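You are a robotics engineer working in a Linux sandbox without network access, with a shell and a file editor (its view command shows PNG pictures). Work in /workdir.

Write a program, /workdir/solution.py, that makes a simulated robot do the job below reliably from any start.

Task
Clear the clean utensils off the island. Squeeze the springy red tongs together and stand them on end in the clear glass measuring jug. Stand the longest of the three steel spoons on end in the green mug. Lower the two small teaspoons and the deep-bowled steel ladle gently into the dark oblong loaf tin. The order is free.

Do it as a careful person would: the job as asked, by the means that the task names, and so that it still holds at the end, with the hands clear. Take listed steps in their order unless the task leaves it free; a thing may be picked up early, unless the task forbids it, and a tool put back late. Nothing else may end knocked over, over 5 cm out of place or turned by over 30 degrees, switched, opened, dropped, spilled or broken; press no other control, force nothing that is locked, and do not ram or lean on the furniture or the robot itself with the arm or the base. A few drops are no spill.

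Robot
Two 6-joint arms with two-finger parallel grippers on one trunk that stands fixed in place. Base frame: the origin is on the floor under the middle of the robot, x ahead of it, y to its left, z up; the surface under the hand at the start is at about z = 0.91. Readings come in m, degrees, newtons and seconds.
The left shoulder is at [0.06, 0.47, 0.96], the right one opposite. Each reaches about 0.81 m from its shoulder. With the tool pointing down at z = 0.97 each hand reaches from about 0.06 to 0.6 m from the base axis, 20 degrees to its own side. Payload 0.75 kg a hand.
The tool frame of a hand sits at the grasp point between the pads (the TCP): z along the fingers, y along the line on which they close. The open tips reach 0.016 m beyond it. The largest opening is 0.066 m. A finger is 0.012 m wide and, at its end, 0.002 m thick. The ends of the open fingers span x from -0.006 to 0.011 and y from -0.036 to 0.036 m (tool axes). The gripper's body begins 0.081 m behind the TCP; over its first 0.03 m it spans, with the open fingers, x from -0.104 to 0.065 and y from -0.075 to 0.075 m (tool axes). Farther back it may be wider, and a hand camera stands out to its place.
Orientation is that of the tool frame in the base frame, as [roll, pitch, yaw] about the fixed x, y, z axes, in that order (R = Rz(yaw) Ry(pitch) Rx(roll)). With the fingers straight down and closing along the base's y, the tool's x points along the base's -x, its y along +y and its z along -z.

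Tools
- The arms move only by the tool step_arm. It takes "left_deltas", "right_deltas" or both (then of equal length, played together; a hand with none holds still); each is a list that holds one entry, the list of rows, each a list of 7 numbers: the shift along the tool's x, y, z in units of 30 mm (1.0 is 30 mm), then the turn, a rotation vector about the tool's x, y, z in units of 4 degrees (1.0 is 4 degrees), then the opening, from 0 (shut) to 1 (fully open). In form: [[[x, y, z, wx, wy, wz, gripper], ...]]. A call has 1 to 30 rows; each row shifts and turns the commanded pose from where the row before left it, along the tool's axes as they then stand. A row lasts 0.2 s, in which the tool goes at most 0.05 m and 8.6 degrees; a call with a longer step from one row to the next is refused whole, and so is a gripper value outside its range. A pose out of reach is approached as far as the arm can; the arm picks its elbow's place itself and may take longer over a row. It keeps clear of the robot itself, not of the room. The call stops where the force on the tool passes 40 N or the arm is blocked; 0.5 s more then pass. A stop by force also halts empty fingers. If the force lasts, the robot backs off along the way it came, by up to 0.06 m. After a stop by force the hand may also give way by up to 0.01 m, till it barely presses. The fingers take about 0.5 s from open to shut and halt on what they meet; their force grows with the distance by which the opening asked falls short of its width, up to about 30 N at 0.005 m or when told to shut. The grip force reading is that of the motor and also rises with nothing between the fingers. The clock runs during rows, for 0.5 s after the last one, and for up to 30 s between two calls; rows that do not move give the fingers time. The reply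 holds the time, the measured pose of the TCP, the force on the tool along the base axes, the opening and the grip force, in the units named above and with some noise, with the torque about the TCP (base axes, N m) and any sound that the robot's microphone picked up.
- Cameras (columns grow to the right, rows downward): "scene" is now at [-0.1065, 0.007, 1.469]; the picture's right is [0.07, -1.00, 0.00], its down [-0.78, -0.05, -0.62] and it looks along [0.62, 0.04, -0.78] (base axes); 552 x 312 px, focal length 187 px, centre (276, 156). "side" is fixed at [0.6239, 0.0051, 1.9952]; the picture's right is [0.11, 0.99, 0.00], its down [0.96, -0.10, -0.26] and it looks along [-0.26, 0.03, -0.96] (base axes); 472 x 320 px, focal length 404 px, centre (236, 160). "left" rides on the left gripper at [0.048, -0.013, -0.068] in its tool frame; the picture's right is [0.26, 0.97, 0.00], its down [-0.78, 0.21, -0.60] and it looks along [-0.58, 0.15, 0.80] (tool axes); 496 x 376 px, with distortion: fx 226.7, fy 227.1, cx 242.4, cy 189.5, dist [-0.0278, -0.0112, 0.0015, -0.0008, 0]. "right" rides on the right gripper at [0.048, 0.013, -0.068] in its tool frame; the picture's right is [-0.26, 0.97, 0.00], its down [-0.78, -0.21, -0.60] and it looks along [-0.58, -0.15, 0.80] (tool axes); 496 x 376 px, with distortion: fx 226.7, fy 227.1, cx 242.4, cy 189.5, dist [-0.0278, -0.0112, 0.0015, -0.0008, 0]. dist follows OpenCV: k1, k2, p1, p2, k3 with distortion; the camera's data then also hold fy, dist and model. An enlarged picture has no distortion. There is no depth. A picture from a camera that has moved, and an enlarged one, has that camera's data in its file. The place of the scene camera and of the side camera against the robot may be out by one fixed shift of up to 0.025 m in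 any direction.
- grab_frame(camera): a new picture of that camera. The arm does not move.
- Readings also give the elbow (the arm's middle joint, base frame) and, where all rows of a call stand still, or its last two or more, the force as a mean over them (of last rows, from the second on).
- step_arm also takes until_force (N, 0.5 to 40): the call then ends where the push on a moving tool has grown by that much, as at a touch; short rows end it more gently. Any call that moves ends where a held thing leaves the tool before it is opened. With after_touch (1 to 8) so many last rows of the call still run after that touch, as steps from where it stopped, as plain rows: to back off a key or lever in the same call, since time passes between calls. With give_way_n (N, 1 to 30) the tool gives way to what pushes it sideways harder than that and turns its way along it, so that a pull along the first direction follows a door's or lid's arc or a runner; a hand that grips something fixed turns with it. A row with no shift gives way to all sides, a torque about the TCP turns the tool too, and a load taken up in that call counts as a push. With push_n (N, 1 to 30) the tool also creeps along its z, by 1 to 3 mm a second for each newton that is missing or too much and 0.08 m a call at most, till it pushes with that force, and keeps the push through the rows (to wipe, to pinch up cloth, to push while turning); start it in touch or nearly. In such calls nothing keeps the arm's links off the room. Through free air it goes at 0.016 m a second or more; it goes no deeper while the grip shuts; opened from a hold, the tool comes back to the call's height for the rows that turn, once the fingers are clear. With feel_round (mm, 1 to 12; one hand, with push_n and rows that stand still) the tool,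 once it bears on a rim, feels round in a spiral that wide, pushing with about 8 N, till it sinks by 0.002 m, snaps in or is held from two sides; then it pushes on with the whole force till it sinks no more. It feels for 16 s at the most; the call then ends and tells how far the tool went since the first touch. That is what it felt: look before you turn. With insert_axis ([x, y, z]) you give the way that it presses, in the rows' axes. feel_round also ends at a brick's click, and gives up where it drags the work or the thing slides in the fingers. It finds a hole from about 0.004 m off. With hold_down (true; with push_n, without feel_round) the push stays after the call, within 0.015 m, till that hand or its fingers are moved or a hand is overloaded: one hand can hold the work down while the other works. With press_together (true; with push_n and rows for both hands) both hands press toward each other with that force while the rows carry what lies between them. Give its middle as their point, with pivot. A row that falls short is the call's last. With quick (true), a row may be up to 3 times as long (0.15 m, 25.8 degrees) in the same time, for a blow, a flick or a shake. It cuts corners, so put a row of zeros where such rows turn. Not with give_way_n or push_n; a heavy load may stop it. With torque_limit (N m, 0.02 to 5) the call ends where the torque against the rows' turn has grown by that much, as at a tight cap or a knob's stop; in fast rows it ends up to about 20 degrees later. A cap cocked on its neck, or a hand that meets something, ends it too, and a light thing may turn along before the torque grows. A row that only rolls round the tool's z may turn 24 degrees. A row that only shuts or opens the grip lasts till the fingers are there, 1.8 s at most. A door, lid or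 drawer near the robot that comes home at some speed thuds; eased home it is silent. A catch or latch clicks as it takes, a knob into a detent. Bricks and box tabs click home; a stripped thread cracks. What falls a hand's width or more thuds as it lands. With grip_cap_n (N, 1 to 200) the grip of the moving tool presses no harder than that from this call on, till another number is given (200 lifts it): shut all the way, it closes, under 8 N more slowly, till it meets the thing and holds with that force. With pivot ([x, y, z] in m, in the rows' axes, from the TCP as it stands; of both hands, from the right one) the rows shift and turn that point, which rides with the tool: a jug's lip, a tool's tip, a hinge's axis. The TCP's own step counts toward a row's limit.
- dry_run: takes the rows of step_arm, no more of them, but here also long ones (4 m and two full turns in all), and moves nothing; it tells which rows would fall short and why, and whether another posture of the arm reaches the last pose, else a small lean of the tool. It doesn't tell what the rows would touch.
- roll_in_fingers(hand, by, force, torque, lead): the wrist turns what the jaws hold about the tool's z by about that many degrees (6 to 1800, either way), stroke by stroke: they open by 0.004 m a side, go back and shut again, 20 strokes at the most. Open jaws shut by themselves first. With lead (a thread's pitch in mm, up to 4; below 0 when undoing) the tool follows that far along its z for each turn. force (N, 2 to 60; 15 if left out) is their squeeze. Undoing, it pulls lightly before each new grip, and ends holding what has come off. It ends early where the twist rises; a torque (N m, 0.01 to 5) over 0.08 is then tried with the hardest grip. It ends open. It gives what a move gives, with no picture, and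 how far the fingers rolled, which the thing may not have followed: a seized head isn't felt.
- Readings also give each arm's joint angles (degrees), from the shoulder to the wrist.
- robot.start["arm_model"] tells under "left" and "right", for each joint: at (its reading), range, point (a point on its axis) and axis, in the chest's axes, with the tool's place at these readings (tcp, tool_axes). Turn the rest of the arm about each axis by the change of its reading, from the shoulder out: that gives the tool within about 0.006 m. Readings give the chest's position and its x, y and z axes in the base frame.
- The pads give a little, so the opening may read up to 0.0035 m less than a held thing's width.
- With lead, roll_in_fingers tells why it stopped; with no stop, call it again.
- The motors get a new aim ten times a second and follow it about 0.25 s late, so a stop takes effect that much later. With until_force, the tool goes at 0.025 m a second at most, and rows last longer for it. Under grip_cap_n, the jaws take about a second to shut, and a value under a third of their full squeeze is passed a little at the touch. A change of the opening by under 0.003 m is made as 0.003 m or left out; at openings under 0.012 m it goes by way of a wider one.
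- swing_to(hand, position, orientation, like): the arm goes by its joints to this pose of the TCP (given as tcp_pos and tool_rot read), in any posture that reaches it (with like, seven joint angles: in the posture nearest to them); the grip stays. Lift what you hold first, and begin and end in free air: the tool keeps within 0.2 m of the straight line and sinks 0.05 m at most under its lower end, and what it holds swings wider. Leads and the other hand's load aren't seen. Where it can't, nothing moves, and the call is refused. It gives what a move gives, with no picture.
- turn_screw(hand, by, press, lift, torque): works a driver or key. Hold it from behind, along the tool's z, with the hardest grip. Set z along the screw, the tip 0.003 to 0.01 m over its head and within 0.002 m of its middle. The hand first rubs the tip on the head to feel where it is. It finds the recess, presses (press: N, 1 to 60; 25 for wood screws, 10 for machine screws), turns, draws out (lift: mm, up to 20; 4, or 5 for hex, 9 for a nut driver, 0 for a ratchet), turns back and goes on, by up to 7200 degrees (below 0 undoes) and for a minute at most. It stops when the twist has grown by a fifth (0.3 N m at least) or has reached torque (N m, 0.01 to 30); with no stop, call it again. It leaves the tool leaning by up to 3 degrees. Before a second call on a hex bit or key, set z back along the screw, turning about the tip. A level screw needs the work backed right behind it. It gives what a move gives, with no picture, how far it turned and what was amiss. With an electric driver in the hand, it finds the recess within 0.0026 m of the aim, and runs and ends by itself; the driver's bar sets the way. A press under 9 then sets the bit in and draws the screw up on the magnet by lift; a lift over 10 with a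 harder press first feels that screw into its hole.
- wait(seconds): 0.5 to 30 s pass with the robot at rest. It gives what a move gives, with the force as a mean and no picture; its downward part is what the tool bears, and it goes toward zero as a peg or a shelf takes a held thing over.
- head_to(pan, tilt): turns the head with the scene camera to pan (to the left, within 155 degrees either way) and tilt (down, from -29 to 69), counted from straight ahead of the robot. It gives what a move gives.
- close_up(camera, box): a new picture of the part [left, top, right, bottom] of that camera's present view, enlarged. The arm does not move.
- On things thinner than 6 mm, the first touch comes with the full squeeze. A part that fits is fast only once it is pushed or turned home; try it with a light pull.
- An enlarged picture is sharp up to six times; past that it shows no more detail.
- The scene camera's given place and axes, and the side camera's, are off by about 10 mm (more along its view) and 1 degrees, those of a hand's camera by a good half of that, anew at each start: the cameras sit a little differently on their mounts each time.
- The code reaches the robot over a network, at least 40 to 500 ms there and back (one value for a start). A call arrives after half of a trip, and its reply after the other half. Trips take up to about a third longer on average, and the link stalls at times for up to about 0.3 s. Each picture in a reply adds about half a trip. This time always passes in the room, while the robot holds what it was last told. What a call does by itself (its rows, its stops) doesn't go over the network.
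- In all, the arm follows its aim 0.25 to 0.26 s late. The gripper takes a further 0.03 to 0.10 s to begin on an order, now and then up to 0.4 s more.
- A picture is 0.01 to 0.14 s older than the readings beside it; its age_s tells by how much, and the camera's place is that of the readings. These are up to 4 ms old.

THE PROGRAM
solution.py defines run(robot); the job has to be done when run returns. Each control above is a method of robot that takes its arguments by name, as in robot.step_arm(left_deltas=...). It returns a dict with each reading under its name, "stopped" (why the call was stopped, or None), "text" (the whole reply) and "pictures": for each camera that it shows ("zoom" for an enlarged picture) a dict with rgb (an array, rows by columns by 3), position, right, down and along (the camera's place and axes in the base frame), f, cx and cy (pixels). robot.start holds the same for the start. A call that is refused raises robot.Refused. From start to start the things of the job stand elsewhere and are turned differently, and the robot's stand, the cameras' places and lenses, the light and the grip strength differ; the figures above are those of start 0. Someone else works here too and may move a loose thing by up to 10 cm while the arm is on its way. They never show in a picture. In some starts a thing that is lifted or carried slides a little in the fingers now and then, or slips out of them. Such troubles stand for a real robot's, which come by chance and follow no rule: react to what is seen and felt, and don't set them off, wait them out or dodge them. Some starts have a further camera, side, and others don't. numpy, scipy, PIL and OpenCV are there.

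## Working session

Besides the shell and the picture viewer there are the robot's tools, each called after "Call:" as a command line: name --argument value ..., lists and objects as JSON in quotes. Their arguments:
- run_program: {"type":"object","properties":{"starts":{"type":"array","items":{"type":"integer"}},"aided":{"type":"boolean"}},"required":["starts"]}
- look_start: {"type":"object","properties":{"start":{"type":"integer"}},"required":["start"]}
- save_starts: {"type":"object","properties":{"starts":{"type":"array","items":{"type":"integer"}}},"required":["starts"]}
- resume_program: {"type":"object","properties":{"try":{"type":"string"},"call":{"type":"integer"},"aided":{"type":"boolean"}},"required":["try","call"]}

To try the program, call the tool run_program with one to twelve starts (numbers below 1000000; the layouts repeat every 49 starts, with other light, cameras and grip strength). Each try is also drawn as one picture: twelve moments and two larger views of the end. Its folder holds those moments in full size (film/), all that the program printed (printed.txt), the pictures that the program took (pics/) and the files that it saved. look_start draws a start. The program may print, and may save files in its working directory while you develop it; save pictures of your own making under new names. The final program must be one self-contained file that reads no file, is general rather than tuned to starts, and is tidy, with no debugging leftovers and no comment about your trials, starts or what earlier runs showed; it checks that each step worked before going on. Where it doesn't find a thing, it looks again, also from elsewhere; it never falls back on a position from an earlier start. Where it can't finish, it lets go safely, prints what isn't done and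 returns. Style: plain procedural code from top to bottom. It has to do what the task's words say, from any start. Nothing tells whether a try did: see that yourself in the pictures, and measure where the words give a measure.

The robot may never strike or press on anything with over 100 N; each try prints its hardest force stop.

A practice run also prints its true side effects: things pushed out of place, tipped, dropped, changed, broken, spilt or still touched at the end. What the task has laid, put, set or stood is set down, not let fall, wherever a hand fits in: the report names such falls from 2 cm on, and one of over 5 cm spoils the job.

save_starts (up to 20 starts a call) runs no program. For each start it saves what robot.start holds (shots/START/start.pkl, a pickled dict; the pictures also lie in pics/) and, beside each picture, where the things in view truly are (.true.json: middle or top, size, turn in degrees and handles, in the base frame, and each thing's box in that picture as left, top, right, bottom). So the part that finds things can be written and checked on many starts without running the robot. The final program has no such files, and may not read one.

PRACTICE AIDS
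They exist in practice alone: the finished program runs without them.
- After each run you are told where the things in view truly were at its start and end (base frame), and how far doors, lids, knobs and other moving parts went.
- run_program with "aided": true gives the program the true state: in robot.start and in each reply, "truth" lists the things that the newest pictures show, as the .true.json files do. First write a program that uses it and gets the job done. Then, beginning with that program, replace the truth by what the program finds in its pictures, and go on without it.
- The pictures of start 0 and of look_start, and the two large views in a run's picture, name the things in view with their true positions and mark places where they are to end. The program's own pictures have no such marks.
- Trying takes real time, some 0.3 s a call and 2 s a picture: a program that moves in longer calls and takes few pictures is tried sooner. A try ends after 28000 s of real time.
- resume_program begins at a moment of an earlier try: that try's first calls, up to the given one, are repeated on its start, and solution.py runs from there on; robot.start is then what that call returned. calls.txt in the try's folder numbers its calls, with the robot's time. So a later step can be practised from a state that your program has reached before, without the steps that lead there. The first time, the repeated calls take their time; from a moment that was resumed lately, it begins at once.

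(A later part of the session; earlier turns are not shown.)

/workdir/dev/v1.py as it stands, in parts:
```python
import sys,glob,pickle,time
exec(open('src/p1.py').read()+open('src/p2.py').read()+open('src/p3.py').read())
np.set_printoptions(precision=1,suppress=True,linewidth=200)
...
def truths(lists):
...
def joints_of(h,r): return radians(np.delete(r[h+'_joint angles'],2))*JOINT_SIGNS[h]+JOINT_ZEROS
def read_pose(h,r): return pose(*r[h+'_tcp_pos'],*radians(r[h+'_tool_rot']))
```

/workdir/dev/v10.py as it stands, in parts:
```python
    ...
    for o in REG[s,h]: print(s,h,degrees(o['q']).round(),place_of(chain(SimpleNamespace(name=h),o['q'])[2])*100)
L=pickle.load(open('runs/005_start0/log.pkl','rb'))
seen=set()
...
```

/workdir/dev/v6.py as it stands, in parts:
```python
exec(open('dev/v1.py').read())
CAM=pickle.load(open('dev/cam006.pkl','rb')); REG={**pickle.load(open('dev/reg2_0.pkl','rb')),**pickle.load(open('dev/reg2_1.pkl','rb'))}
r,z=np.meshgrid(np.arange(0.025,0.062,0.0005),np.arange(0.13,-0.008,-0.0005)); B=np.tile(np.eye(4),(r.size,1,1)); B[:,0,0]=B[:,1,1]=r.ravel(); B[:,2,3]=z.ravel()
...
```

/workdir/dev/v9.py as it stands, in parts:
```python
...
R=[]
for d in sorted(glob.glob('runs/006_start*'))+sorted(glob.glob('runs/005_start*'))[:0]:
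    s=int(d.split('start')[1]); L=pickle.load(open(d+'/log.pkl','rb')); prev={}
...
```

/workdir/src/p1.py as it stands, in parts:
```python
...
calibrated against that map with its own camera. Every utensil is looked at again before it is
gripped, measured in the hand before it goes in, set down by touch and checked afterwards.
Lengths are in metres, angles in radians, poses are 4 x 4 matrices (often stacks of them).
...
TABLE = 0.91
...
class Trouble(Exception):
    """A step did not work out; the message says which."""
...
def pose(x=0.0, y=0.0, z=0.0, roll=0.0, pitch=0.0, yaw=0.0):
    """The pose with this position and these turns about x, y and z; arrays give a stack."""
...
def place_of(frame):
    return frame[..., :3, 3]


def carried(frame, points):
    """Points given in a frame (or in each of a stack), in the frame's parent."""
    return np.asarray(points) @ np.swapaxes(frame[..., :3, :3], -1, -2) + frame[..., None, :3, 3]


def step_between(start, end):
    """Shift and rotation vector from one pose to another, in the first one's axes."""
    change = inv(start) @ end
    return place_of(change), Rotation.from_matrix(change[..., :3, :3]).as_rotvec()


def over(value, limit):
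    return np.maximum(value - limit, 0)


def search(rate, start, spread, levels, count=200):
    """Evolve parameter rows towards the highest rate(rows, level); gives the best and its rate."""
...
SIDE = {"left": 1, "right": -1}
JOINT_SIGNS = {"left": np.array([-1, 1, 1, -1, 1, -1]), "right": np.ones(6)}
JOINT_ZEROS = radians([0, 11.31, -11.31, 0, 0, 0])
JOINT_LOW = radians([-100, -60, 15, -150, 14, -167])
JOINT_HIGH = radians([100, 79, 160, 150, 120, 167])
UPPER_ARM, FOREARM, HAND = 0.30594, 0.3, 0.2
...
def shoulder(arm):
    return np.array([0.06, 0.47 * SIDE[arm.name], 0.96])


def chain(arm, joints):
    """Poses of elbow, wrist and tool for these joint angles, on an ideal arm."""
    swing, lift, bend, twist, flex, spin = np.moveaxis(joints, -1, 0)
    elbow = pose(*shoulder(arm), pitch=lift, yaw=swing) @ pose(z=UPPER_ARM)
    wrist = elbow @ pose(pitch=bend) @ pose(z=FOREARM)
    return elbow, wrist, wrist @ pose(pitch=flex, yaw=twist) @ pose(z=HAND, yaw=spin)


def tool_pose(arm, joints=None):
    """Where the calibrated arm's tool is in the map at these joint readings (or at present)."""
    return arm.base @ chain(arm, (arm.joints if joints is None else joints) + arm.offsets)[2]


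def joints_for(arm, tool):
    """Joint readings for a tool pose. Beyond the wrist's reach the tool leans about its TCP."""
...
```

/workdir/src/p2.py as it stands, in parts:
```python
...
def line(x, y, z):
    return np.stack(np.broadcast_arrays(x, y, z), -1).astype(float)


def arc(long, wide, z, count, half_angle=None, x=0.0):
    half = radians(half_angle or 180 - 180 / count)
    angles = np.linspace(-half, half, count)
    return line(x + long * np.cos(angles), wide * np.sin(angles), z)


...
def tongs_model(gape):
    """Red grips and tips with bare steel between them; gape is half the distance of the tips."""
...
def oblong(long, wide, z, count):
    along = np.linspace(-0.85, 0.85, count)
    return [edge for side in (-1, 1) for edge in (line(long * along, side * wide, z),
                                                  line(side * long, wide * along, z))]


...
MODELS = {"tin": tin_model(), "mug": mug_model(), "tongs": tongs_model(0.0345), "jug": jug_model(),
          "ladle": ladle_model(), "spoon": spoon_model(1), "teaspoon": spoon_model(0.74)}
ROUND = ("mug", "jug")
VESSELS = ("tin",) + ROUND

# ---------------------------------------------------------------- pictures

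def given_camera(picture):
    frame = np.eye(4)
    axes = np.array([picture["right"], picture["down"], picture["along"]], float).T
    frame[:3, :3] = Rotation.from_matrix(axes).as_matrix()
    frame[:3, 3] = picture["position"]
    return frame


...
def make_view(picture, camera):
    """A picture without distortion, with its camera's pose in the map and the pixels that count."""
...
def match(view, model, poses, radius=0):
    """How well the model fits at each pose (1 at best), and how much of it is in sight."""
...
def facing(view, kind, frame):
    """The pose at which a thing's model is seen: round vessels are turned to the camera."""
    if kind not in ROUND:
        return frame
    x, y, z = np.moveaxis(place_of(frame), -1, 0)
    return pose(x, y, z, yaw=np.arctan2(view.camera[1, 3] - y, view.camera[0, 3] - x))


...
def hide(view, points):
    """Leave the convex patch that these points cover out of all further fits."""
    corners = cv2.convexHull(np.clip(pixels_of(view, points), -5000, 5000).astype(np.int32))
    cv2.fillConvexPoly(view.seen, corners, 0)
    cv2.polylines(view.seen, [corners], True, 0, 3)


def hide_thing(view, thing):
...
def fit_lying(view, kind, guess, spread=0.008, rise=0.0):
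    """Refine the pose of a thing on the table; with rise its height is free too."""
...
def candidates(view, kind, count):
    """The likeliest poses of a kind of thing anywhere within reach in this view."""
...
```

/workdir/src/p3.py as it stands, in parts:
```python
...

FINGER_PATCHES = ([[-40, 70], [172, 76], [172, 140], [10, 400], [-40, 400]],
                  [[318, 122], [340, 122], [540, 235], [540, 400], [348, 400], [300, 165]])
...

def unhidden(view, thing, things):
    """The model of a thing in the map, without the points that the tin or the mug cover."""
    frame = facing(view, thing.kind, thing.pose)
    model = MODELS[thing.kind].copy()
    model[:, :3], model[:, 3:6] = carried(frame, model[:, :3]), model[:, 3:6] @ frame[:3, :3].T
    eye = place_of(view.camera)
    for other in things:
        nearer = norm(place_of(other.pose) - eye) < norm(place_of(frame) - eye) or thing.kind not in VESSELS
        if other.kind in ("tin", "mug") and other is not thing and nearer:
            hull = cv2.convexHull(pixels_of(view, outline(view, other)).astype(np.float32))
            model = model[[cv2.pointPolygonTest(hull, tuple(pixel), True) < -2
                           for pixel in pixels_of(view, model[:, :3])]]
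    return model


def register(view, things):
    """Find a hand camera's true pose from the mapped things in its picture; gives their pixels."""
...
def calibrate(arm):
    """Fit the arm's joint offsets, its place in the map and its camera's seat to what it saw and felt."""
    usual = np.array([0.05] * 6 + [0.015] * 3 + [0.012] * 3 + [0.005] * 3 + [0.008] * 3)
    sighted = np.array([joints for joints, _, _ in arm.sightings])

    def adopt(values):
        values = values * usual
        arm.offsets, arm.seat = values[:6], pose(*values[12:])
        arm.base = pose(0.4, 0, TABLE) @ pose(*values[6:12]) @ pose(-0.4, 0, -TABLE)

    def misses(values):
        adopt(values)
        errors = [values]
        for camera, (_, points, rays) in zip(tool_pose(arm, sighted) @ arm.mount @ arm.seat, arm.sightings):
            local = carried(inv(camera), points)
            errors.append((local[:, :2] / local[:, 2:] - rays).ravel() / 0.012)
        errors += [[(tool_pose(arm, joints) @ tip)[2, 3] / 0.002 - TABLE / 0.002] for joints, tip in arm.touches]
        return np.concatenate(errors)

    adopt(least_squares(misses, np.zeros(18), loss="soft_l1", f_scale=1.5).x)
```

```bash
cd /workdir && python - <<'E'
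s=open('src/p3.py').read()
a=s.index('FINGER_PATCHES'); b=s.index('def unhidden')
s=s[:a]+s[b:]
open('src/p3.py','w').write(s)
E
cat > src/p4.py <<'E'
# ---------------------------------------------------------------- moving

FULLY_OPEN = 0.066
FINGER_LENGTH = 0.016


def read(world, reply):
    for name, arm in world.arms.items():
        arm.joints = radians(np.delete(reply[name + "_joint angles"], 2)) * JOINT_SIGNS[name] + JOINT_ZEROS
        arm.width = reply[name + "_width"]


def drag(joints, directions):
    """How far sag and friction leave each joint from its aim after moving in these directions."""
    load = np.sin(joints[..., 1:2])
    sag = np.array([0, 0.86, 0.25, 0, 0, 0]) + np.array([0, 1.2, 0.12, 0, 0, 0]) * load
    friction = np.array([0.22, 0.95, 0.5, 0.37, 0.27, 0.27]) + np.array([0, 0.45, -0.1, 0, 0, 0]) * load
    return radians(sag - friction * directions)


def row_sizes(poses):
    """The steps between poses as shares of the longest row allowed."""
    shifts, turns = step_between(poses[:-1], poses[1:])
    return np.maximum(norm(shifts, axis=1) / 0.048, norm(turns, axis=1) / radians(8.3))


def between(knots, places):
    return np.stack([np.interp(places, np.arange(len(knots)), column) for column in knots.T], -1)


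def follow(world, arm, path, pace=0.9, **options):
    """Run through these joint readings with an eased start and end; gives why it stopped, if it did."""
    knots = np.vstack([arm.joints, path])
    fine = np.linspace(0, len(knots) - 1, 20 * len(knots))
    effort = np.r_[0, np.cumsum(row_sizes(chain(arm, between(knots, fine))[2]) + 1e-9)]
    count = int(effort[-1] / pace) + 3
    speeds = np.minimum(3, 1 + np.minimum(np.arange(count), np.arange(count)[::-1]))
    stations = between(knots, np.interp(np.cumsum(speeds) / speeds.sum() * effort[-1], effort, fine))
    aims = [arm.aim]
    for before, station in zip(np.vstack([arm.joints, stations]), stations):
        arm.directions = np.where(abs(station - before) > radians(0.02), np.sign(station - before), arm.directions)
        aim = station - drag(station, arm.directions)
        parts = int(row_sizes(chain(arm, np.array([aims[-1], aim]))[2])[0]) + 1
        aims += list(np.linspace(aims[-1], aim, parts + 1)[1:])
    poses = chain(arm, np.array(aims))[2]
    shifts, turns = step_between(poses[:-1], poses[1:])
    rows = np.c_[shifts / 0.03, degrees(turns) / 4, np.full(len(shifts), arm.opening / FULLY_OPEN)]
    for first in range(0, len(rows), 30):
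        reply = world.robot.step_arm(**{arm.name + "_deltas": [rows[first:first + 30].tolist()]}, **options)
        read(world, reply)
        if reply["stopped"]:
            arm.aim = arm.joints
            return reply["stopped"]
    arm.aim = aims[-1] if options else arm.joints - drag(arm.joints, arm.directions)
    return None


def straight(arm, target):
    """Joint readings along the straight line from where the tool is to the target."""
    start = tool_pose(arm)
    shift, turn = step_between(start, target)
    shares = np.linspace(0, 1, 9)[1:, None]
    steps = pose(*(shares * shift).T)
    steps[:, :3, :3] = Rotation.from_rotvec(shares * turn).as_matrix()
    path = np.unwrap(np.vstack([arm.joints, joints_for(arm, start @ steps)]), axis=0)[1:]
    return np.clip(path, JOINT_LOW - radians(6), JOINT_HIGH + radians(6))


def move(world, arm, path, pace=0.9):
    stopped = follow(world, arm, path, pace)
    if stopped:
        raise Trouble(f"the {arm.name} arm was {stopped}")


def move_straight(world, arm, target, pace=0.5):
    move(world, arm, straight(arm, target), pace)


def lower_to_touch(world, arm, target):
    """Go slowly towards the target till something bears; a stop by mere friction is tried again."""
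    for _ in range(5):
        before = place_of(tool_pose(arm))
        if not follow(world, arm, straight(arm, target), 0.1, until_force=4):
            return False
        if norm(place_of(tool_pose(arm)) - before) < 0.0012:
            break
    return True


def set_opening(world, arm, opening, steps=1):
    rows = [[0.0] * 6 + [float(width / FULLY_OPEN)]
            for width in np.linspace(min(arm.width, FULLY_OPEN), opening, steps + 1)[1:]]
    arm.opening = opening
    read(world, world.robot.step_arm(**{arm.name + "_deltas": [rows]}))


def lifted(frame, height):
    return pose(z=height) @ frame


E
cat > src/p5.py <<'E'
# ---------------------------------------------------------------- planning

TONGS_SHUT = tongs_model(0.006)
FLOOR = {"tin": 0.002, "mug": 0.007, "jug": 0.007}
RIM = {"tin": 0.07, "mug": 0.095, "jug": 0.119}
# For each utensil: its vessel, the best place along it to grip, how far from there is still good,
# the opening before the grip and after it, and the place of its bowl's or tips' end.
HANDLING = {
    "teaspoon": SimpleNamespace(vessel="tin", grip=-0.008, leeway=0.012, opening=0.032, release=0.018, end=0.07),
    "ladle": SimpleNamespace(vessel="tin", grip=-0.012, leeway=0.025, opening=0.038, release=0.024, end=0.1),
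    "spoon": SimpleNamespace(vessel="mug", grip=-0.025, leeway=0.01, opening=0.034, release=0.04, end=0.0945),
    "tongs": SimpleNamespace(vessel="jug", grip=-0.025, leeway=0.015, opening=0.066, release=0.066, end=0.138)}


def held_model(kind):
    return TONGS_SHUT if kind == "tongs" else MODELS[kind]


def finger_balls(opening):
    """Balls (x, y, z, radius) that fill the two wedge-shaped fingers, in the tool's axes."""
    balls = []
    for back in (0.004, 0.015, 0.028, 0.042, 0.056, 0.07):
        radius = min(0.0015 + 0.22 * back, 0.015)
        balls += [[0.0025 + edge * (0.007 + 0.243 * back - radius), side * (opening / 2 + radius),
                   FINGER_LENGTH - back, radius] for side in (-1, 1) for edge in (-1, 1)]
    return np.array(balls)


def body_balls(arm):
    rail = [[x, y, -0.096, 0.016] for x in (-0.015, 0.015) for y in (-0.06, -0.03, 0, 0.03, 0.06)]
    return np.array(rail + [[0.054, -0.014 * SIDE[arm.name], -0.08, 0.018], [-0.055, 0, -0.112, 0.024],
                            [-0.09, 0, -0.118, 0.026], [0, 0, -0.14, 0.045], [0, 0, -HAND, 0.04]])


def obstacles(world, ignored=None):
    """Points on everything that is mapped."""
    clouds = [np.zeros((1, 3))]
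    for thing in world.things:
        if thing is ignored or thing.placed:
            continue
        if thing.kind == "tin":
            points = [edge for z in np.linspace(0.01, 0.07, 7)
                      for edge in oblong(0.107 + 0.16 * z, 0.047 + 0.16 * z, z, 25)] + oblong(0.125, 0.065, 0.07, 25)
        elif thing.kind in ROUND:
            foot, top = (0.037, 0.038) if thing.kind == "mug" else (0.039, 0.054)
            points = [arc(*[foot + (top - foot) * share] * 2, RIM[thing.kind] * share, 36)
                      for share in np.linspace(0, 1, 10)]
        else:
            points = [MODELS[thing.kind][MODELS[thing.kind][:, 7] > 0, :3]]
        clouds.append(carried(thing.pose, np.vstack(points)))
    for thing in world.things:
        if thing.placed and HANDLING[thing.kind].vessel in ROUND:
            clouds.append(carried(thing.pose, line(np.linspace(-1, 0, 12) * HANDLING[thing.kind].end, 0, 0.01)))
    return cKDTree(np.vstack(clouds))


def gaps(arm, joints, cloud, balls):
    """For balls on the tool and along the forearm: the gap to the obstacles, and their undersides."""
    _, wrist, tool = (arm.base @ frame for frame in chain(arm, joints + arm.offsets))
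    centres = np.concatenate([carried(tool, balls[:, :3]), carried(wrist, line(0, 0, [-0.07, -0.14]))], -2)
    radii = np.r_[balls[:, 3], 0.04, 0.04]
    distances = np.minimum(cloud.query(centres, distance_upper_bound=0.08)[0], 0.08)
    return distances - radii, centres - line(0, 0, radii)


def posture_cost(arm, tools, cloud, opening, margin, may_lean):
    """Joint readings for stacks of tool poses (one stack a stage), and what speaks against them."""
    joints = joints_for(arm, tools)
    reached = tool_pose(arm, joints)
    fingers = finger_balls(opening)
    gap, undersides = gaps(arm, joints, cloud, np.vstack([fingers, body_balls(arm)]))
    lean = np.arccos(np.clip((reached[..., :3, 2] * tools[..., :3, 2]).sum(-1), -1, 1))
    cost = 3 * degrees(over(joints, JOINT_HIGH) + over(JOINT_LOW, joints)).sum(-1)
    cost += 3000 * norm(place_of(reached) - place_of(tools), axis=-1)
    cost += degrees(lean) * np.array(may_lean)[:, None]
    cost += 3 * (over(margin, gap.min(-1)) / 0.01) ** 2 + 20 * over(margin / 4, gap.min(-1)) / 0.01
    cost += (over(TABLE + 0.07, undersides[..., len(fingers):, 2].min(-1)) / 0.015) ** 2
    return joints, cost.sum(0) + 0.2 * degrees(over(abs(np.diff(joints, axis=0)), 0.7)).sum((0, -1))


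def grasp_pose(item, flip, rows):
    """Fingertips on the table astride the handle; rows hold the place along it and three tilts."""
    along, tilt, side, skew = np.moveaxis(rows, -1, 0)
    return (item @ pose(along, 0, 0.008, side, tilt, skew) @ pose(roll=pi, yaw=flip * pi)
            @ pose(-0.0025, 0, 0.008 - FINGER_LENGTH))


def look_poses(item, grasp, flip):
    """Where the hand camera sees the whole item, and where it takes its last look."""
    ahead = item[:3, 0] * (-0.04 if flip else 0.05)
    return pose(*(ahead + [0, 0, 0.12])) @ grasp, lifted(grasp, 0.045)


def in_hand(tool, item):
    """The item's pose in the tool's axes once the fingers have centred and aligned it."""
    seen = inv(tool) @ item
    axis = seen[..., :3, 0]
    return pose(seen[..., 0, 3], 0, seen[..., 2, 3], pitch=np.arctan2(-axis[..., 2], axis[..., 0])) \
        @ pose(roll=pi * (np.cross(axis, seen[..., :3, 2])[..., 1] > 0))


def pick_cost(arm, item, flip, rows, cloud):
    handling = HANDLING[item.kind]
    grasp = grasp_pose(item.pose, flip, rows)
    stages = np.array([*look_poses(item.pose, grasp, flip), grasp, lifted(grasp, 0.11)])
    joints, cost = posture_cost(arm, stages, cloud, handling.opening, 0.018, [0, 0, 1, 0])
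    cost += (((rows - [handling.grip, 0, 0, 0]) / [handling.leeway, *radians([16, 7, 4])]) ** 2).sum(-1)
    return joints[-1], cost + 5 * over(abs(rows[:, 0] - handling.grip) / handling.leeway, 1.5)


def item_stages(vessel, kind, rows):
    """The item's poses above the vessel, half way in and at rest."""
    if vessel.kind == "tin":
        along, aside, tilt, side, turn = np.moveaxis(rows, -1, 0)
        rest = vessel.pose @ pose(along, aside, FLOOR["tin"], side, tilt) @ pose(yaw=turn)
        return np.array([lifted(rest, 0.095), lifted(rest, 0.045), rest])
    heading, lean, side = np.moveaxis(rows, -1, 0)
    upright = pose(roll=side) @ pose(roll=pi, pitch=pi / 2 + lean) @ pose(-HANDLING[kind].end, 0, -0.013)
    axis = pose(*place_of(vessel.pose), yaw=heading)
    back, rim = -0.014 if kind == "spoon" else -0.004, RIM[vessel.kind]
    return np.array([axis @ pose(x, 0, z) @ upright
                     for x, z in ((-0.008, rim + 0.025), (-0.008, rim / 2), (back, FLOOR[vessel.kind]))])


def place_choices(world, arm, vessel, kind):
    """The ways to put an item in: for each the best figures and how far from them is still good."""
    if vessel.kind != "tin":
        heading = np.arctan2(*(place_of(vessel.pose) - shoulder(arm))[1::-1])
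        return [(np.array([heading, radians(22 if kind == "spoon" else 15), 0]), radians([35, 4, 2.5]))]
    if kind == "ladle":
        return [(np.array([0, 0, 0, 0, turn]), np.r_[0.002, 0.004, radians([2.5, 7, 2])]) for turn in (0, pi)]
    taken = [(inv(vessel.pose) @ thing.pose)[1, 3] for thing in world.things
             if thing.placed and thing.kind == "teaspoon"]
    sides = [-np.sign(taken[0]) or 1] if taken else [-1, 1]
    return [(np.array([0, 0.02 * side, 0, 0, turn]), np.r_[0.014, 0.007, radians([5, 9, 5])])
            for turn in (0, pi) for side in sides]


def place_cost(arm, vessel, kind, grip, choice, rows, cloud):
    tools = item_stages(vessel, kind, rows) @ inv(grip)
    cost = (((rows - choice[0]) / choice[1]) ** 2).sum(-1)
    if vessel.kind == "tin":
        joints, posture = posture_cost(arm, tools, cloud, HANDLING[kind].release, 0.014, [0, 0.05, 2])
        return joints[0], cost + posture + 3000 * over(abs(rows[:, 0]) + HANDLING[kind].end, 0.1)
    tools = np.concatenate([tools, tools[-1:] @ pose(z=-0.07)])
    joints, posture = posture_cost(arm, tools, cloud, HANDLING[kind].release, 0.018, [2, 2, 2, 0])
    return joints[0], cost + posture + 0.1 * degrees(over(radians(24), joints[..., 4].min(0)))


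def plan_job(world, item, vessel):
    """Choose arm, grip and way of putting in, all together."""
    cloud, handling, plans = obstacles(world, item), HANDLING[item.kind], []
    for arm in world.arms.values():
        if max(norm(place_of(thing.pose) - shoulder(arm)) for thing in (item, vessel)) > 0.82:
            continue
        for flip in (0, 1):
            for choice in place_choices(world, arm, vessel, item.kind):
                def rate(rows, _):
                    start, picking = pick_cost(arm, item, flip, rows[:, :4], cloud)
                    grip = in_hand(grasp_pose(item.pose, flip, rows[:, :4]), item.pose)
                    end, placing = place_cost(arm, vessel, item.kind, grip, choice, rows[:, 4:], cloud)
                    return -(picking + placing + 0.3 * abs(end - start).max(-1) + 0.1 * abs(start - arm.joints).max(-1))

                spread = np.r_[handling.leeway, radians([20, 8, 5]), choice[1]]
                best, score = search(rate, np.r_[handling.grip, 0, 0, 0, choice[0]], spread, range(14), 60)
                plans.append(SimpleNamespace(arm=arm, flip=flip, grasp=best[:4], choice=choice, cost=-score))
    return min(plans, key=lambda plan: plan.cost, default=None)


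def plan_placing(world, arm, item, vessel, grip, choice):
    """The tool's poses above the vessel, half way in and at rest, for an item held like this."""
    cloud = obstacles(world, item)

    def rate(rows, _):
        return -(place_cost(arm, vessel, item.kind, grip, choice, rows, cloud)[1]
                 + 0.3 * abs(joints_for(arm, item_stages(vessel, item.kind, rows)[0] @ inv(grip)) - arm.joints).max(-1))

    best, score = search(rate, choice[0], choice[1], range(14), 80)
    return item_stages(vessel, item.kind, best), -score


def travel(world, arm, goal, load=None, grip=None):
    """Cross to these joint readings on the lowest way that clears everything."""
    cloud = obstacles(world, load)
    balls = np.vstack([finger_balls(arm.opening), body_balls(arm)])
    if load:
        model = held_model(load.kind)
        points = carried(grip, model[model[:, 7] > 0][::2, :3])
        balls = np.vstack([balls, np.c_[points, np.full(len(points), 0.003)]])
    mapped = np.array([place_of(thing.pose) for thing in world.things] + [[0.4, 0, 0]])
    ends = np.array([arm.joints, np.clip(goal, JOINT_LOW - radians(6), JOINT_HIGH + radians(6))])
    ways = []
    for height in np.arange(0, 0.21, 0.02):
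        raised = np.unwrap([ends, joints_for(arm, lifted(tool_pose(arm, ends), height))], axis=0)[1]
        raised = np.clip(raised, JOINT_LOW - radians(6), JOINT_HIGH + radians(6))
        knots = np.array([ends[0], 0.9 * raised[0] + 0.1 * raised[1], 0.1 * raised[0] + 0.9 * raised[1], ends[1]])
        gap, under = gaps(arm, between(knots, np.r_[0:1:5j, 1:2:25j, 2:3:5j]), cloud, balls)
        unmapped = (under[..., 0] > mapped[:, 0].max() + 0.08) | (abs(under[..., 1]) > abs(mapped[:, 1]).max() + 0.1)
        room = np.minimum(gap, under[..., 2] - TABLE - np.where(unmapped, 0.13, 0.06)).min(-1)
        wanted = np.minimum(0.03, np.interp(np.arange(35), [0, 5, 29, 34], [room[0], 0.03, 0.03, room[-1]]))
        ways.append((100 * over(wanted, room).max() + 3 * height, knots))
    move(world, arm, min(ways, key=lambda way: way[0])[1][1:], 0.75 if load else 0.95)


E
cat > src/p6.py <<'E'
# ---------------------------------------------------------------- looking

COUNTS = {"tin": 1, "mug": 1, "tongs": 1, "jug": 1, "ladle": 1, "spoon": 1, "teaspoon": 2}
SURE = {"tin": 0.42, "mug": 0.45, "tongs": 0.36, "jug": 0.26, "ladle": 0.27, "spoon": 0.26, "teaspoon": 0.26}
# Postures of the right arm from which its camera surveys the table; the first angle counts from
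# the direction of the things. The left arm mirrors them.
SURVEY_POSTURES = radians([[0, 6, 64, 0, 106, -20], [33, 13, 64, -41, 86, -80], [-32, 24, 52, 50, 81, 115],
                           [-8, -10, 99, 38, 29, 119], [0, 15, 67, 0, 38, 160]])


def hide_fingers(view, arm):
    for side in (-1, 1):
        corners = [[0.0025 + edge * (0.012 + 0.25 * back), side * (arm.width / 2 + out), 0.021 - back]
                   for back in (0, 0.08) for edge in (-1, 1) for out in (-0.004, 0.008 + 0.3 * back)]
        hide(view, carried(tool_pose(arm), corners))


def hand_camera(arm):
    return tool_pose(arm) @ arm.mount @ arm.seat


def hand_view(world, arm):
    view = make_view(world.robot.grab_frame(camera=arm.name)["pictures"][arm.name], hand_camera(arm))
    hide_fingers(view, arm)
    return view


def close_view(world, point, half_width, arm=None):
    """An enlarged picture round a point, from the head or from this arm's camera."""
    name, camera = (arm.name, hand_camera(arm)) if arm else ("scene", world.head)
    lens = world.robot.start["pictures"][name]
    size = np.array(lens["rgb"].shape[1::-1])
    local = carried(inv(camera), [point])[0]
    half = np.clip(half_width * lens["f"] / max(local[2], 0.05) / size[0], 1 / 12, 0.5) * size
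    middle = np.clip([lens["cx"], lens["cy"]] + lens["f"] * local[:2] / max(local[2], 0.05), half, size - half)
    box = [int(round(value)) for value in np.r_[middle - half, middle + half]]
    view = make_view(world.robot.close_up(camera=name, box=box)["pictures"]["zoom"], camera)
    if arm:
        hide_fingers(view, arm)
    return view


def hide_known(view, things, other_than=None):
    for thing in things:
        if thing is not other_than and thing.pose is not None:
            hide_thing(view, thing)
    return view


def fresh(view):
    return SimpleNamespace(**{**vars(view), "seen": view.seen.copy()})


def find(world, kind, views, closer=True):
    """Search these views for one more thing of a kind; likely places get a closer look."""
    found = [guess for view in views for guess in candidates(hide_known(fresh(view), world.things), kind, 3)]
    found.sort(key=lambda guess: -guess[1])
    checked = []
    for frame, score in found:
        if score < 0.6 * SURE[kind] or len(checked) == 3 or (checked and checked[0][1] > score + 0.06):
            break
        if any(norm(place_of(frame) - place_of(other)) < 0.01 and frame[:3, 0] @ other[:3, 0] > 0.9
               for other, _ in checked):
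            continue
        if closer:
            view = close_view(world, place_of(frame) + [0, 0, RIM.get(kind, 0.02) / 2], 0.23)
            frame, score = fit_lying(hide_known(view, world.things), kind, frame, 0.004)
        checked = sorted(checked + [(frame, score)], key=lambda guess: -guess[1])
    note("find", kind, [round(s, 2) for _, s in found], [round(s, 2) for _, s in checked])  #DEV
    if checked and checked[0][1] > SURE[kind]:
        world.things.append(SimpleNamespace(kind=kind, pose=checked[0][0], placed=False))
        return world.things[-1]
    return None


def missing(world):
    return [kind for kind, count in COUNTS.items()
            for _ in range(count - sum(thing.kind == kind for thing in world.things))]


def overviews(world):
    return [close_view(world, [0.5, y, TABLE], 0.47) for y in (-0.2, 0.2)]


def level_head(world):
    """Take the head camera's true height from the size at which it sees the tin."""
    views = overviews(world)
    for _ in range(2):
        found = [guess for view in views for guess in candidates(view, "tin", 2)]
        if not found:
            return views
        guess = max(found, key=lambda guess: guess[1])[0]
        view = close_view(world, place_of(guess) + [0, 0, 0.05], 0.23)
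        frame, score = max((fit_lying(view, "tin", guess, 0.006, 0.025) for _ in range(3)), key=lambda fit: fit[1])
        world.head = lifted(world.head, TABLE - frame[2, 3])
        for view in views:
            view.camera = world.head
        note("level", round(score, 2), round(frame[2, 3] - TABLE, 4))  #DEV
        if score > SURE["tin"]:
            break
    return views


def survey(world, views):
    """Bring the map up to date: confirm what was on the table and search for what is missing."""
    for thing in [thing for thing in world.things if not thing.placed]:
        covers = [other for other in world.things if other.kind in ("tin", "mug") or other.placed]
        view = max(views, key=lambda view: match(view, MODELS[thing.kind], facing(view, thing.kind, thing.pose))[1])
        frame, score = fit_lying(hide_known(fresh(view), covers if thing.kind not in VESSELS else []), thing.kind,
                                 thing.pose, 0.003)
        note("confirm", thing.kind, round(score, 2), np.round(place_of(frame) - place_of(thing.pose), 4))  #DEV
        if score < SURE[thing.kind] or norm(place_of(frame) - place_of(thing.pose)) > 0.007:
            world.things = [other for other in world.things if other is not thing]
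    for kind in missing(world):
        find(world, kind, views)


def survey_postures(world, arm):
    middle = np.mean([place_of(thing.pose) for thing in world.things] + [[0.45, 0.2 * SIDE[arm.name], 0]], 0)
    bearing = np.arctan2(*(middle - shoulder(arm))[1::-1])
    return SURVEY_POSTURES * [-SIDE[arm.name], 1, 1, -SIDE[arm.name], 1, -SIDE[arm.name]] + [bearing, 0, 0, 0, 0, 0]


def take_sighting(world, arm):
    view = hand_view(world, arm)
    points, quality = register(view, [thing for thing in world.things if not thing.placed])
    note("sighting", arm.name, round(quality, 2), len(points), np.round(place_of(view.camera) - place_of(hand_camera(arm)), 4))  #DEV
    if quality > 0.27 and len(points) >= 10:
        local = carried(inv(view.camera), points)
        arm.sightings.append((arm.joints, points, local[:, :2] / local[:, 2:]))
        calibrate(arm)


def calibrate_arm(world, arm):
    for posture in survey_postures(world, arm):
        move(world, arm, [posture], 0.95)
        take_sighting(world, arm)
    stand_by(world, arm)
    take_sighting(world, arm)
    if len(arm.sightings) < 3:
        raise Trouble(f"the {arm.name} hand's camera doesn't see what the head camera sees")


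def stand_by(world, arm, watched=(0.5, 0.0, TABLE)):
    """Wait at the side, out of the head camera's view, with the hand camera on a point."""
    spot = np.array([0.3, 0.44 * SIDE[arm.name], 1.23])
    x, y, z = watched - spot
    tool = pose(*spot, pitch=pi / 2 + np.arctan2(-z, np.hypot(x, y)) + radians(30), yaw=np.arctan2(y, x))
    tool = tool @ pose(roll=radians(10) * SIDE[arm.name])
    goal = np.clip(joints_for(arm, tool), JOINT_LOW, JOINT_HIGH)
    arm.opening = FULLY_OPEN
    if abs(goal - arm.joints).max() > radians(4):
        travel(world, arm, goal)


# ---------------------------------------------------------------- picking and placing

def pick(world, plan, item):
    """Grip the item and lift it; gives its pose in the hand."""
    arm, handling = plan.arm, HANDLING[item.kind]
    for stage in (0, 1):
        target = look_poses(item.pose, grasp_pose(item.pose, plan.flip, plan.grasp), plan.flip)[stage]
        if stage:
            move_straight(world, arm, target)
        else:
            travel(world, arm, joints_for(arm, target))
        view = hide_known(hand_view(world, arm), [thing for thing in world.things if thing.kind == "tin"])
        frame, score = fit_lying(view, item.kind, item.pose, 0.004 if stage else 0.01)
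        note("look", stage, item.kind, round(score, 2), np.round(place_of(frame) - place_of(item.pose), 4), np.round(place_of(tool_pose(arm)) - place_of(target), 4))  #DEV
        if score < 0.8 * SURE[item.kind] or norm(place_of(frame) - place_of(item.pose)) > 0.025:
            raise Trouble(f"the {item.kind} is not where it was")
        item.pose = frame
    grasp = grasp_pose(item.pose, plan.flip, plan.grasp)
    arm.opening = handling.opening
    move_straight(world, arm, lifted(grasp, 0.03), 0.2)
    move_straight(world, arm, lifted(grasp, 0.012), 0.2)
    touched = lower_to_touch(world, arm, lifted(grasp, -0.015))
    tool = tool_pose(arm)
    note("touch", touched, np.round(place_of(tool) - place_of(grasp), 4))  #DEV
    tips = carried(tool, line([-0.0045, 0.0095] * 2, np.repeat([-0.5, 0.5], 2) * arm.opening, FINGER_LENGTH))
    if not touched or tips[:, 2].min() > TABLE + 0.012:
        raise Trouble(f"the fingers didn't find the table beside the {item.kind}")
    set_opening(world, arm, 0)
    grip = in_hand(tool, lifted(item.pose, tips[:, 2].min() - TABLE))
    note("shut", arm.width, np.round(place_of(tool_pose(arm)) - place_of(tool), 4))  #DEV
    move_straight(world, arm, lifted(grasp, 0.11), 0.4)
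    note("lifted", arm.width, np.round(place_of(tool_pose(arm)) - place_of(lifted(grasp, 0.11)), 4))  #DEV
    hand_view(world, arm)  #DEV
    return grip


def place(world, plan, item, vessel, grip):
    arm, handling = plan.arm, HANDLING[item.kind]
    helper = next(other for other in world.arms.values() if other is not arm)
    stages, cost = plan_placing(world, arm, item, vessel, grip, plan.choice)
    note("placing", round(cost, 1), np.round(degrees(joints_for(arm, stages @ inv(grip)))))  #DEV
    travel(world, arm, joints_for(arm, stages[0] @ inv(grip)), item, grip)
    focus = place_of(vessel.pose) + [0, 0, RIM[vessel.kind] + 0.03]
    views = [close_view(world, focus, 0.27), close_view(world, focus, 0.2, helper), hand_view(world, arm)]
    keep("above", views=views, kind=item.kind, vessel=vessel, tool=tool_pose(arm), grip=grip, width=arm.width, before=world.before)  #DEV
    note("above", arm.width, np.round(place_of(tool_pose(arm) @ grip) - place_of(stages[0]), 4))  #DEV
    rest = stages[2] @ inv(grip)
    move_straight(world, arm, stages[1] @ inv(grip), 0.25)
    move_straight(world, arm, lifted(rest, 0.018), 0.2)
    touched = lower_to_touch(world, arm, lifted(rest, -0.012))
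    note("set down", touched, np.round(place_of(tool_pose(arm)) - place_of(rest), 4))  #DEV
    item.pose, item.placed = tool_pose(arm) @ grip, True
    set_opening(world, arm, handling.release, 4)
    if vessel.kind == "tin":
        move_straight(world, arm, lifted(rest, 0.11), 0.4)
    else:
        move_straight(world, arm, rest @ pose(z=-0.07), 0.3)
    set_opening(world, arm, FULLY_OPEN)
    views = [close_view(world, focus, 0.27), close_view(world, focus, 0.2, helper), hand_view(world, arm)]
    keep("after", views=views, kind=item.kind, vessel=vessel, pose=item.pose)  #DEV


def put_away(world, item, vessel):
    plan = plan_job(world, item, vessel)
    if plan is None or plan.cost > 150:
        raise Trouble(f"neither arm can take the {item.kind} to the {vessel.kind}")
    note("plan", item.kind, plan.arm.name, plan.flip, round(plan.cost, 1), round(plan.grasp[0], 3), np.round(degrees(plan.grasp[1:])))  #DEV
    helper = next(other for other in world.arms.values() if other is not plan.arm)
    focus = place_of(vessel.pose) + [0, 0, RIM[vessel.kind] + 0.03]
    stand_by(world, helper, focus)
    world.before = [close_view(world, focus, 0.27), close_view(world, focus, 0.2, helper)]
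    place(world, plan, item, vessel, pick(world, plan, item))
    stand_by(world, plan.arm)


def set_up(robot):
    world = SimpleNamespace(robot=robot, things=[], arms={})
    for name in SIDE:
        tool = pose(*robot.start[name + "_tcp_pos"], *radians(robot.start[name + "_tool_rot"]))
        world.arms[name] = SimpleNamespace(
            name=name, base=np.eye(4), offsets=np.zeros(6), seat=np.eye(4), sightings=[], touches=[],
            mount=inv(tool) @ given_camera(robot.start["pictures"][name]), opening=FULLY_OPEN, directions=np.zeros(6))
    read(world, robot.start)
    for arm in world.arms.values():
        arm.aim = arm.joints
        stand_by(world, arm)
    robot.head_to(pan=0, tilt=45)
    world.head = given_camera(robot.grab_frame(camera="scene")["pictures"]["scene"])
    return world


def run(robot):
    world = set_up(robot)
    survey(world, level_head(world))
    keep("map", things=world.things, head=world.head)  #DEV
    for arm in world.arms.values():
        calibrate_arm(world, arm)
        note("arm", np.round(degrees(arm.offsets), 1), np.round(place_of(arm.seat), 4))  #DEV
    for kind in ("teaspoon", "teaspoon", "ladle", "spoon", "tongs"):
        try:
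            item = next(thing for thing in world.things if thing.kind == kind and not thing.placed)
            put_away(world, item, next(thing for thing in world.things if thing.kind == HANDLING[kind].vessel))
        except (Trouble, StopIteration) as trouble:
            print("trouble", kind, trouble)
            for arm in world.arms.values():
                set_opening(world, arm, FULLY_OPEN)
                move_straight(world, arm, lifted(tool_pose(arm), over(1.08, tool_pose(arm)[2, 3])))
                stand_by(world, arm)
        survey(world, overviews(world))
E
cat > dev/wrap.py <<'E'


import pickle, copy, traceback, time
LOG = []; NOTES = []
def note(*a):
    NOTES.append("%d " % len([l for l in LOG if l[0] != 'keep']) + " ".join(str(x).replace("np.float64", "").replace("np.float32", "") for x in a))
def slim(x):
    if isinstance(x, SimpleNamespace): return SimpleNamespace(**{k: slim(v) for k, v in vars(x).items() if k not in ("cues", "widened")})
    if isinstance(x, list): return [slim(v) for v in x]
    return copy.deepcopy(x)
def keep(tag, **kw):
    LOG.append(("keep", tag, {k: slim(v) for k, v in kw.items()}))
class Proxy:
    def __init__(s, r): s.r = r; s.start = r.start; s.Refused = r.Refused; LOG.append(("start", {}, r.start))
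    def __getattr__(s, n):
        def f(**kw):
            o = getattr(s.r, n)(**kw); LOG.append((n, kw, o))
            if o.get("stopped") and "as much as was asked" not in o["stopped"]: note("STOP", o["stopped"])
            return o
        return f
real_run = run
def run(robot):
    np.set_printoptions(suppress=True, precision=4, linewidth=200)
    try: real_run(Proxy(robot))
    except Exception: print(traceback.format_exc()[-700:]); note(traceback.format_exc())
    finally:
        note("cpu", time.process_time())
        open("notes.txt", "w").write("\n".join(NOTES) + "\n"); pickle.dump(LOG, open("log.pkl", "wb"))
E
cat > dev/build.sh <<'E'
#!/bin/bash
cd /workdir
if [ "$1" = final ]; then cat src/p[1-9].py | grep -v '#DEV' > solution.py; else cat src/p[1-9].py dev/wrap.py > solution.py; fi
python -m py_compile solution.py && wc -l solution.py; rm -rf __pycache__
E
chmod +x dev/build.sh; dev/build.sh
python - <<'E'
s=open('/workdir/dev/v1.py').read()
s=s.replace("exec(open('src/p1.py').read()+open('src/p2.py').read()+open('src/p3.py').read())","exec(''.join(open(f).read() for f in sorted(glob.glob('src/p[1-9].py'))))\ndef note(*a): print('   ',*a)\ndef keep(*a,**k): pass")
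open('/workdir/dev/v1.py','w').write(s)
E
cat > dev/pl.py <<'E'
exec(open('dev/v1.py').read())
import json
def layout(s):
    S=pickle.load(open(f'shots/{s}/start.pkl','rb')); T=[]
    for f in glob.glob(f'shots/{s}/pics/*.true.json'):
        j=json.load(open(f)); T.append(j if isinstance(j,list) else j.get('things',j))
    T=truths(T)
    for t in T: t.placed=False
    return T
def arms(): return {h:SimpleNamespace(name=h,base=np.eye(4),offsets=np.zeros(6),joints=radians([-60*SIDE[h],-20,90,0,80,0])) for h in SIDE}
if __name__=='__main__':
  for s in eval(sys.argv[1]):
    w=SimpleNamespace(things=layout(s),arms=arms()); t0=time.time(); o=''
    for k in("teaspoon","teaspoon","ladle","spoon","tongs"):
        it=[t for t in w.things if t.kind==k and not t.placed]
        if not it: o+=' | none'; continue
        it=it[0]; v=[t for t in w.things if t.kind==HANDLING[k].vessel][0]; p=plan_job(w,it,v)
        if p is None: o+=' | NOPLAN'; it.placed=True; continue
        g=in_hand(grasp_pose(it.pose,p.flip,p.grasp),it.pose); st,c=plan_placing(w,p.arm,it,v,g,p.choice); it.pose=st[2]; it.placed=True
        o+=' | %s%d %5.1f/%4.1f %3.0f %3.0f %3.0f'%(p.arm.name[0],p.flip,p.cost,c,p.grasp[0]*1000,*degrees(p.grasp[1:3]))
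    print('%2d %.0fs'%(s,time.time()-t0)+o,flush=True)
E
export OMP_NUM_THREADS=1 OPENBLAS_NUM_THREADS=1; python dev/pl.py 'range(0,24)' > /tmp/a & python dev/pl.py 'range(24,49)' > /tmp/b; wait; cat /tmp/a /tmp/b
```

```text
1020 solution.py
 0 15s | l0  12.4/ 7.0 -19 -18 -10 | r0   2.2/ 1.9  -6  -7  -0 | r1   0.3/ 0.2 -12   0   0 | l0   7.8/ 6.6 -25   7  -2 | r1   0.8/ 1.0 -27  -2  -1
 1 11s | l0   2.3/ 1.9  -8   9   1 | l0   2.6/ 2.0  -7  10   1 | r1   0.3/ 0.3 -12   0   0 | l0   1.9/ 1.1 -27  -2   1 | r1   1.8/ 1.0 -34 -10   3
 2 15s | l1   4.8/ 2.8 -11 -15  -3 | l0   3.7/ 2.6 -14 -16  -1 | r0   0.4/ 0.2 -12   0   0 | l0   2.6/ 1.8 -26   5  -2 | r1   1.8/ 1.0 -34 -11   1
24 12s | l0   1.7/ 2.0  -8  -3  -1 | l0   2.1/ 1.8  -8   6   0 | r0   0.3/ 0.4 -12   0   0 | l1   1.1/ 1.1 -29  -5  -0 | r0  23.4/10.1  -1   7  -8
25 10s | l1   1.8/ 2.0  -8   4  -1 | l0   2.0/ 2.0  -7  -4  -0 | r1   0.3/ 0.3 -12   0   0 | l0   2.6/ 1.6 -26   3  -0 | r1  15.4/10.5 -16   7  -7
26 12s | l1   1.5/ 1.5  -9  -2   0 | l1   1.6/ 1.6  -9  -1  -1 | r1   0.3/ 0.3 -12   0   0 | l1   1.2/ 1.0 -30  -5  -0 | r1   1.4/ 1.5 -24   1  -1
27 12s | l0   1.6/ 1.6  -8  -0   0 | l1   1.6/ 1.6  -7  -3   0 | r0   1.0/ 0.4  -8  11   3 | l0   1.6/ 1.0 -26  -2  -1 | l1  39.7/ 6.1  -6   6   5
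28 13s | l0   2.2/ 1.8  -5   8  -2 | l0   2.5/ 1.9  -4  10  -0 | r0   0.4/ 0.3 -12   0   0 | l0   3.5/ 2.4 -26   6   4 | r1   0.9/ 1.0 -27  -1   1
29 14s | l1   3.2/ 2.3 -11 -12  -0 | l1   3.6/ 2.3 -13 -11   0 | r0   0.3/ 0.3 -12   0   0 | l1   1.3/ 1.1 -29  -4   0 | r1  13.9/ 1.1 -41  -3 -19
30 10s | l0   4.3/ 3.0 -12 -17   3 | l0   5.3/ 2.8 -19 -19   1 | r1   0.5/ 0.8 -12   0   0 | l1   1.2/ 1.0 -29  -5   0 | r1   1.8/ 1.6 -27   0  -4
31 8s | l1   1.6/ 1.6  -7  -2  -1 | l1   1.9/ 1.6  -6  -1  -1 | r1   0.3/ 0.3 -12   0   0 | l1   1.7/ 1.1 -29  -5   5 | r1   3.2/ 2.9 -25   1   2
32 11s | l0   2.1/ 1.9  -7   8  -0 | l1   2.4/ 1.7 -12  -7  -1 | r1   0.3/ 0.3 -12   0   0 | l1   1.3/ 1.1 -29  -5  -1 | r1   2.5/ 1.2 -32  -7   5
33 12s | l0  19.3/10.5 -19 -28   9 | r1   7.2/ 2.6   1  20  10 | r1   0.4/ 0.4 -12   0   0 | l0   1.1/ 0.6 -29  -6   0 | r1  25.2/ 7.3 -45   8 -21
34 17s | l0   2.9/ 2.0  -8   8  -6 | l0   2.4/ 2.2 -11  -7  -0 | r0   0.3/ 0.3 -12   0   0 | l1   1.2/ 1.1 -29  -6  -0 | r1   2.7/ 1.3 -32  -7   7
35 12s | l0   3.3/ 2.0 -14 -11   5 | l0   2.8/ 2.0  -6  10   1 | r1   0.3/ 0.3 -12   0   0 | l0   4.1/ 0.6 -30  -6 -10 | r1   2.9/ 1.2 -31  -7   8
36 12s | l1   2.3/ 2.3  -7   7  -0 | l1   2.5/ 2.3  -6  10  -2 | r1   0.4/ 0.3 -12   0   0 | l1   1.3/ 1.0 -31  -4  -1 | r0   1.9/ 0.4 -34 -12   2
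37 14s | l1   1.5/ 1.6  -8  -1   0 | l1   1.9/ 2.0  -8   2  -1 | r1   0.4/ 0.3 -12   0   0 | l1   1.3/ 1.0 -29  -6   1 | r1   5.0/ 1.7 -33   2   8
38 10s | l0   4.0/ 2.7  -2  13   1 | l0   3.1/ 2.3 -15 -12  -1 | r0   0.4/ 0.3 -10   1   1 | l0   6.4/ 5.3 -28  10   3 | r1   0.9/ 1.1 -24  -2  -0
39 10s | l1   1.7/ 1.6 -10  -3  -1 | l1   1.9/ 1.7  -7  -3   1 | r1   0.3/ 0.4 -12   0   0 | l1   1.1/ 1.1 -29  -5  -0 | r1  12.7/ 9.4 -27  -2   8Traceback (most recent call last):
  File "/workdir/dev/pl.py", line 17, in <module>
    it=it[0]; v=[t for t in w.things if t.kind==HANDLING[k].vessel][0]; p=plan_job(w,it,v)
                ~~~~~~~~~~~~~~~~~~~~~~~~~~~~~~~~~~~~~~~~~~~~~~~~~~~^^^
IndexError: list index out of range
Traceback (most recent call last):
  File "/workdir/dev/pl.py", line 17, in <module>
    it=it[0]; v=[t for t in w.things if t.kind==HANDLING[k].vessel][0]; p=plan_job(w,it,v)
                ~~~~~~~~~~~~~~~~~~~~~~~~~~~~~~~~~~~~~~~~~~~~~~~~~~~^^^
IndexError: list index out of range
```

```bash
cd /workdir && python - <<'E'
s=open('src/p5.py').read()
s=s.replace('''    along, tilt, side, skew = np.moveaxis(rows, -1, 0)
    return (item @ pose(along, 0, 0.008, side, tilt, skew) @ pose(roll=pi, yaw=flip * pi)
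''','''    along, tilt, side, skew = np.moveaxis(rows, -1, 0)
    rise = HANDLING[item.kind].opening / 2 * abs(np.sin(side)) + 0.007 * abs(np.sin(tilt)) + 0.008 * np.cos(tilt)
    return (item.pose @ pose(along, 0, rise, side, tilt, skew) @ pose(roll=pi, yaw=flip * pi)
''').replace("grasp_pose(item.pose,","grasp_pose(item,").replace("leeway=0.015, opening=0.066","leeway=0.015, opening=0.053")
open('src/p5.py','w').write(s)
s=open('src/p6.py').read().replace("grasp_pose(item.pose,","grasp_pose(item,"); open('src/p6.py','w').write(s)
s=open('dev/pl.py').read().replace("grasp_pose(it.pose,","grasp_pose(it,").replace("        if not it:","        if not it or not [t for t in w.things if t.kind==HANDLING[k].vessel]:"); open('dev/pl.py','w').write(s)
E
cat > dev/fake.py <<'E'
# survey on recorded pictures
exec(open('dev/v1.py').read())
class Fake:
    def __init__(s,L):
        s.start=L[0][2]; s.Z=[l[2]['pictures']['zoom'] for l in L if l[0]=='close_up' and l[1]['camera']=='scene']; s.base=[l[2]['pictures']['scene'] for l in L if l[0]=='grab_frame' and l[1]['camera']=='scene'][0]
    def close_up(s,camera,box):
        # stitch from the recorded zooms
        b=s.base; k=552/(box[2]-box[0]); p=dict(b,f=b['f']*k,cx=(b['cx']-box[0])*k,cy=(b['cy']-box[1])*k); out=np.zeros((312,552,3),np.uint8)
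        for z in sorted([b]+s.Z,key=lambda z:z['f']):
            a=p['f']/z['f']; M=np.array([[a,0,p['cx']-.5-a*(z['cx']-.5)],[0,a,p['cy']-.5-a*(z['cy']-.5)]])
            im=z['rgb'] if a>0.7 else cv2.GaussianBlur(z['rgb'],(0,0),0.35/a)
            m=cv2.warpAffine(np.ones(im.shape[:2],np.float32),M,(552,312))>.999; out[m]=cv2.warpAffine(im,M,(552,312),flags=cv2.INTER_CUBIC,borderMode=cv2.BORDER_REPLICATE)[m]
        p['rgb']=out; return {'pictures':{'zoom':p}}
def note(*a): N.append(' '.join(str(x).replace('np.float64','').replace('np.float32','') for x in a))
CAM=pickle.load(open('dev/cam006.pkl','rb'))
for d in sorted(glob.glob('runs/006_start*'))[int(sys.argv[1])::2]:
    s=int(d.split('start')[1]); L=pickle.load(open(d+'/log.pkl','rb')); T=truths([l[2].get('truth',[]) for l in L]); N=[]; t0=time.time()
    r=Fake(L); w=SimpleNamespace(robot=r,things=[],head=given_camera(r.base)); survey(w,level_head(w))
    A=np.array([place_of(t.pose) for t in w.things]); M=[min([u for u in T if u.kind==t.kind],key=lambda u:norm(place_of(u.pose-t.pose))) for t in w.things]; Bm=np.array([place_of(u.pose) for u in M])
    e=(A-Bm)[:,:2]; a=(Bm-Bm.mean(0))[:,:2]; e-=e.mean(0); th=(a[:,0]*e[:,1]-a[:,1]*e[:,0]).sum()/(a*a).sum(); e-=th*a[:,::-1]*[-1,1]
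    print(s,'%.0fs'%(time.time()-t0),'missing',missing(w),'err',norm(e,axis=1)*1000,'yaw',np.array([degrees(step_between(t.pose,u.pose)[1][2]) for t,u in zip(w.things,M) if t.kind not in VESSELS]))
    if len(sys.argv)>2 and s in eval(sys.argv[2]): print('\n'.join(N))
E
export OMP_NUM_THREADS=1 OPENBLAS_NUM_THREADS=1; python dev/fake.py 0 '[0,13]' > /tmp/a 2>&1 & python dev/fake.py 1 '[43]'> /tmp/b 2>&1; wait; cat /tmp/a /tmp/b
```

```text
Traceback (most recent call last):
  File "/workdir/dev/fake.py", line 18, in <module>
    r=Fake(L); w=SimpleNamespace(robot=r,things=[],head=given_camera(r.base)); survey(w,level_head(w))
                                                                               ~~~~~~^^^^^^^^^^^^^^^^^
  File "<string>", line 844, in survey
  File "<string>", line 785, in find
  File "<string>", line 775, in hide_known
  File "<string>", line 327, in hide_thing
  File "<string>", line 317, in hide
cv2.error: OpenCV(4.12.0) /io/opencv/modules/imgproc/src/drawing.cpp:2404: error: (-215:Assertion failed) points.checkVector(2, CV_32S) >= 0 in function 'fillConvexPoly'

Traceback (most recent call last):
  File "/workdir/dev/fake.py", line 18, in <module>
    r=Fake(L); w=SimpleNamespace(robot=r,things=[],head=given_camera(r.base)); survey(w,level_head(w))
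                                                                               ~~~~~~^^^^^^^^^^^^^^^^^
  File "<string>", line 844, in survey
  File "<string>", line 785, in find
  File "<string>", line 775, in hide_known
  File "<string>", line 327, in hide_thing
  File "<string>", line 317, in hide
cv2.error: OpenCV(4.12.0) /io/opencv/modules/imgproc/src/drawing.cpp:2404: error: (-215:Assertion failed) points.checkVector(2, CV_32S) >= 0 in function 'fillConvexPoly'
```

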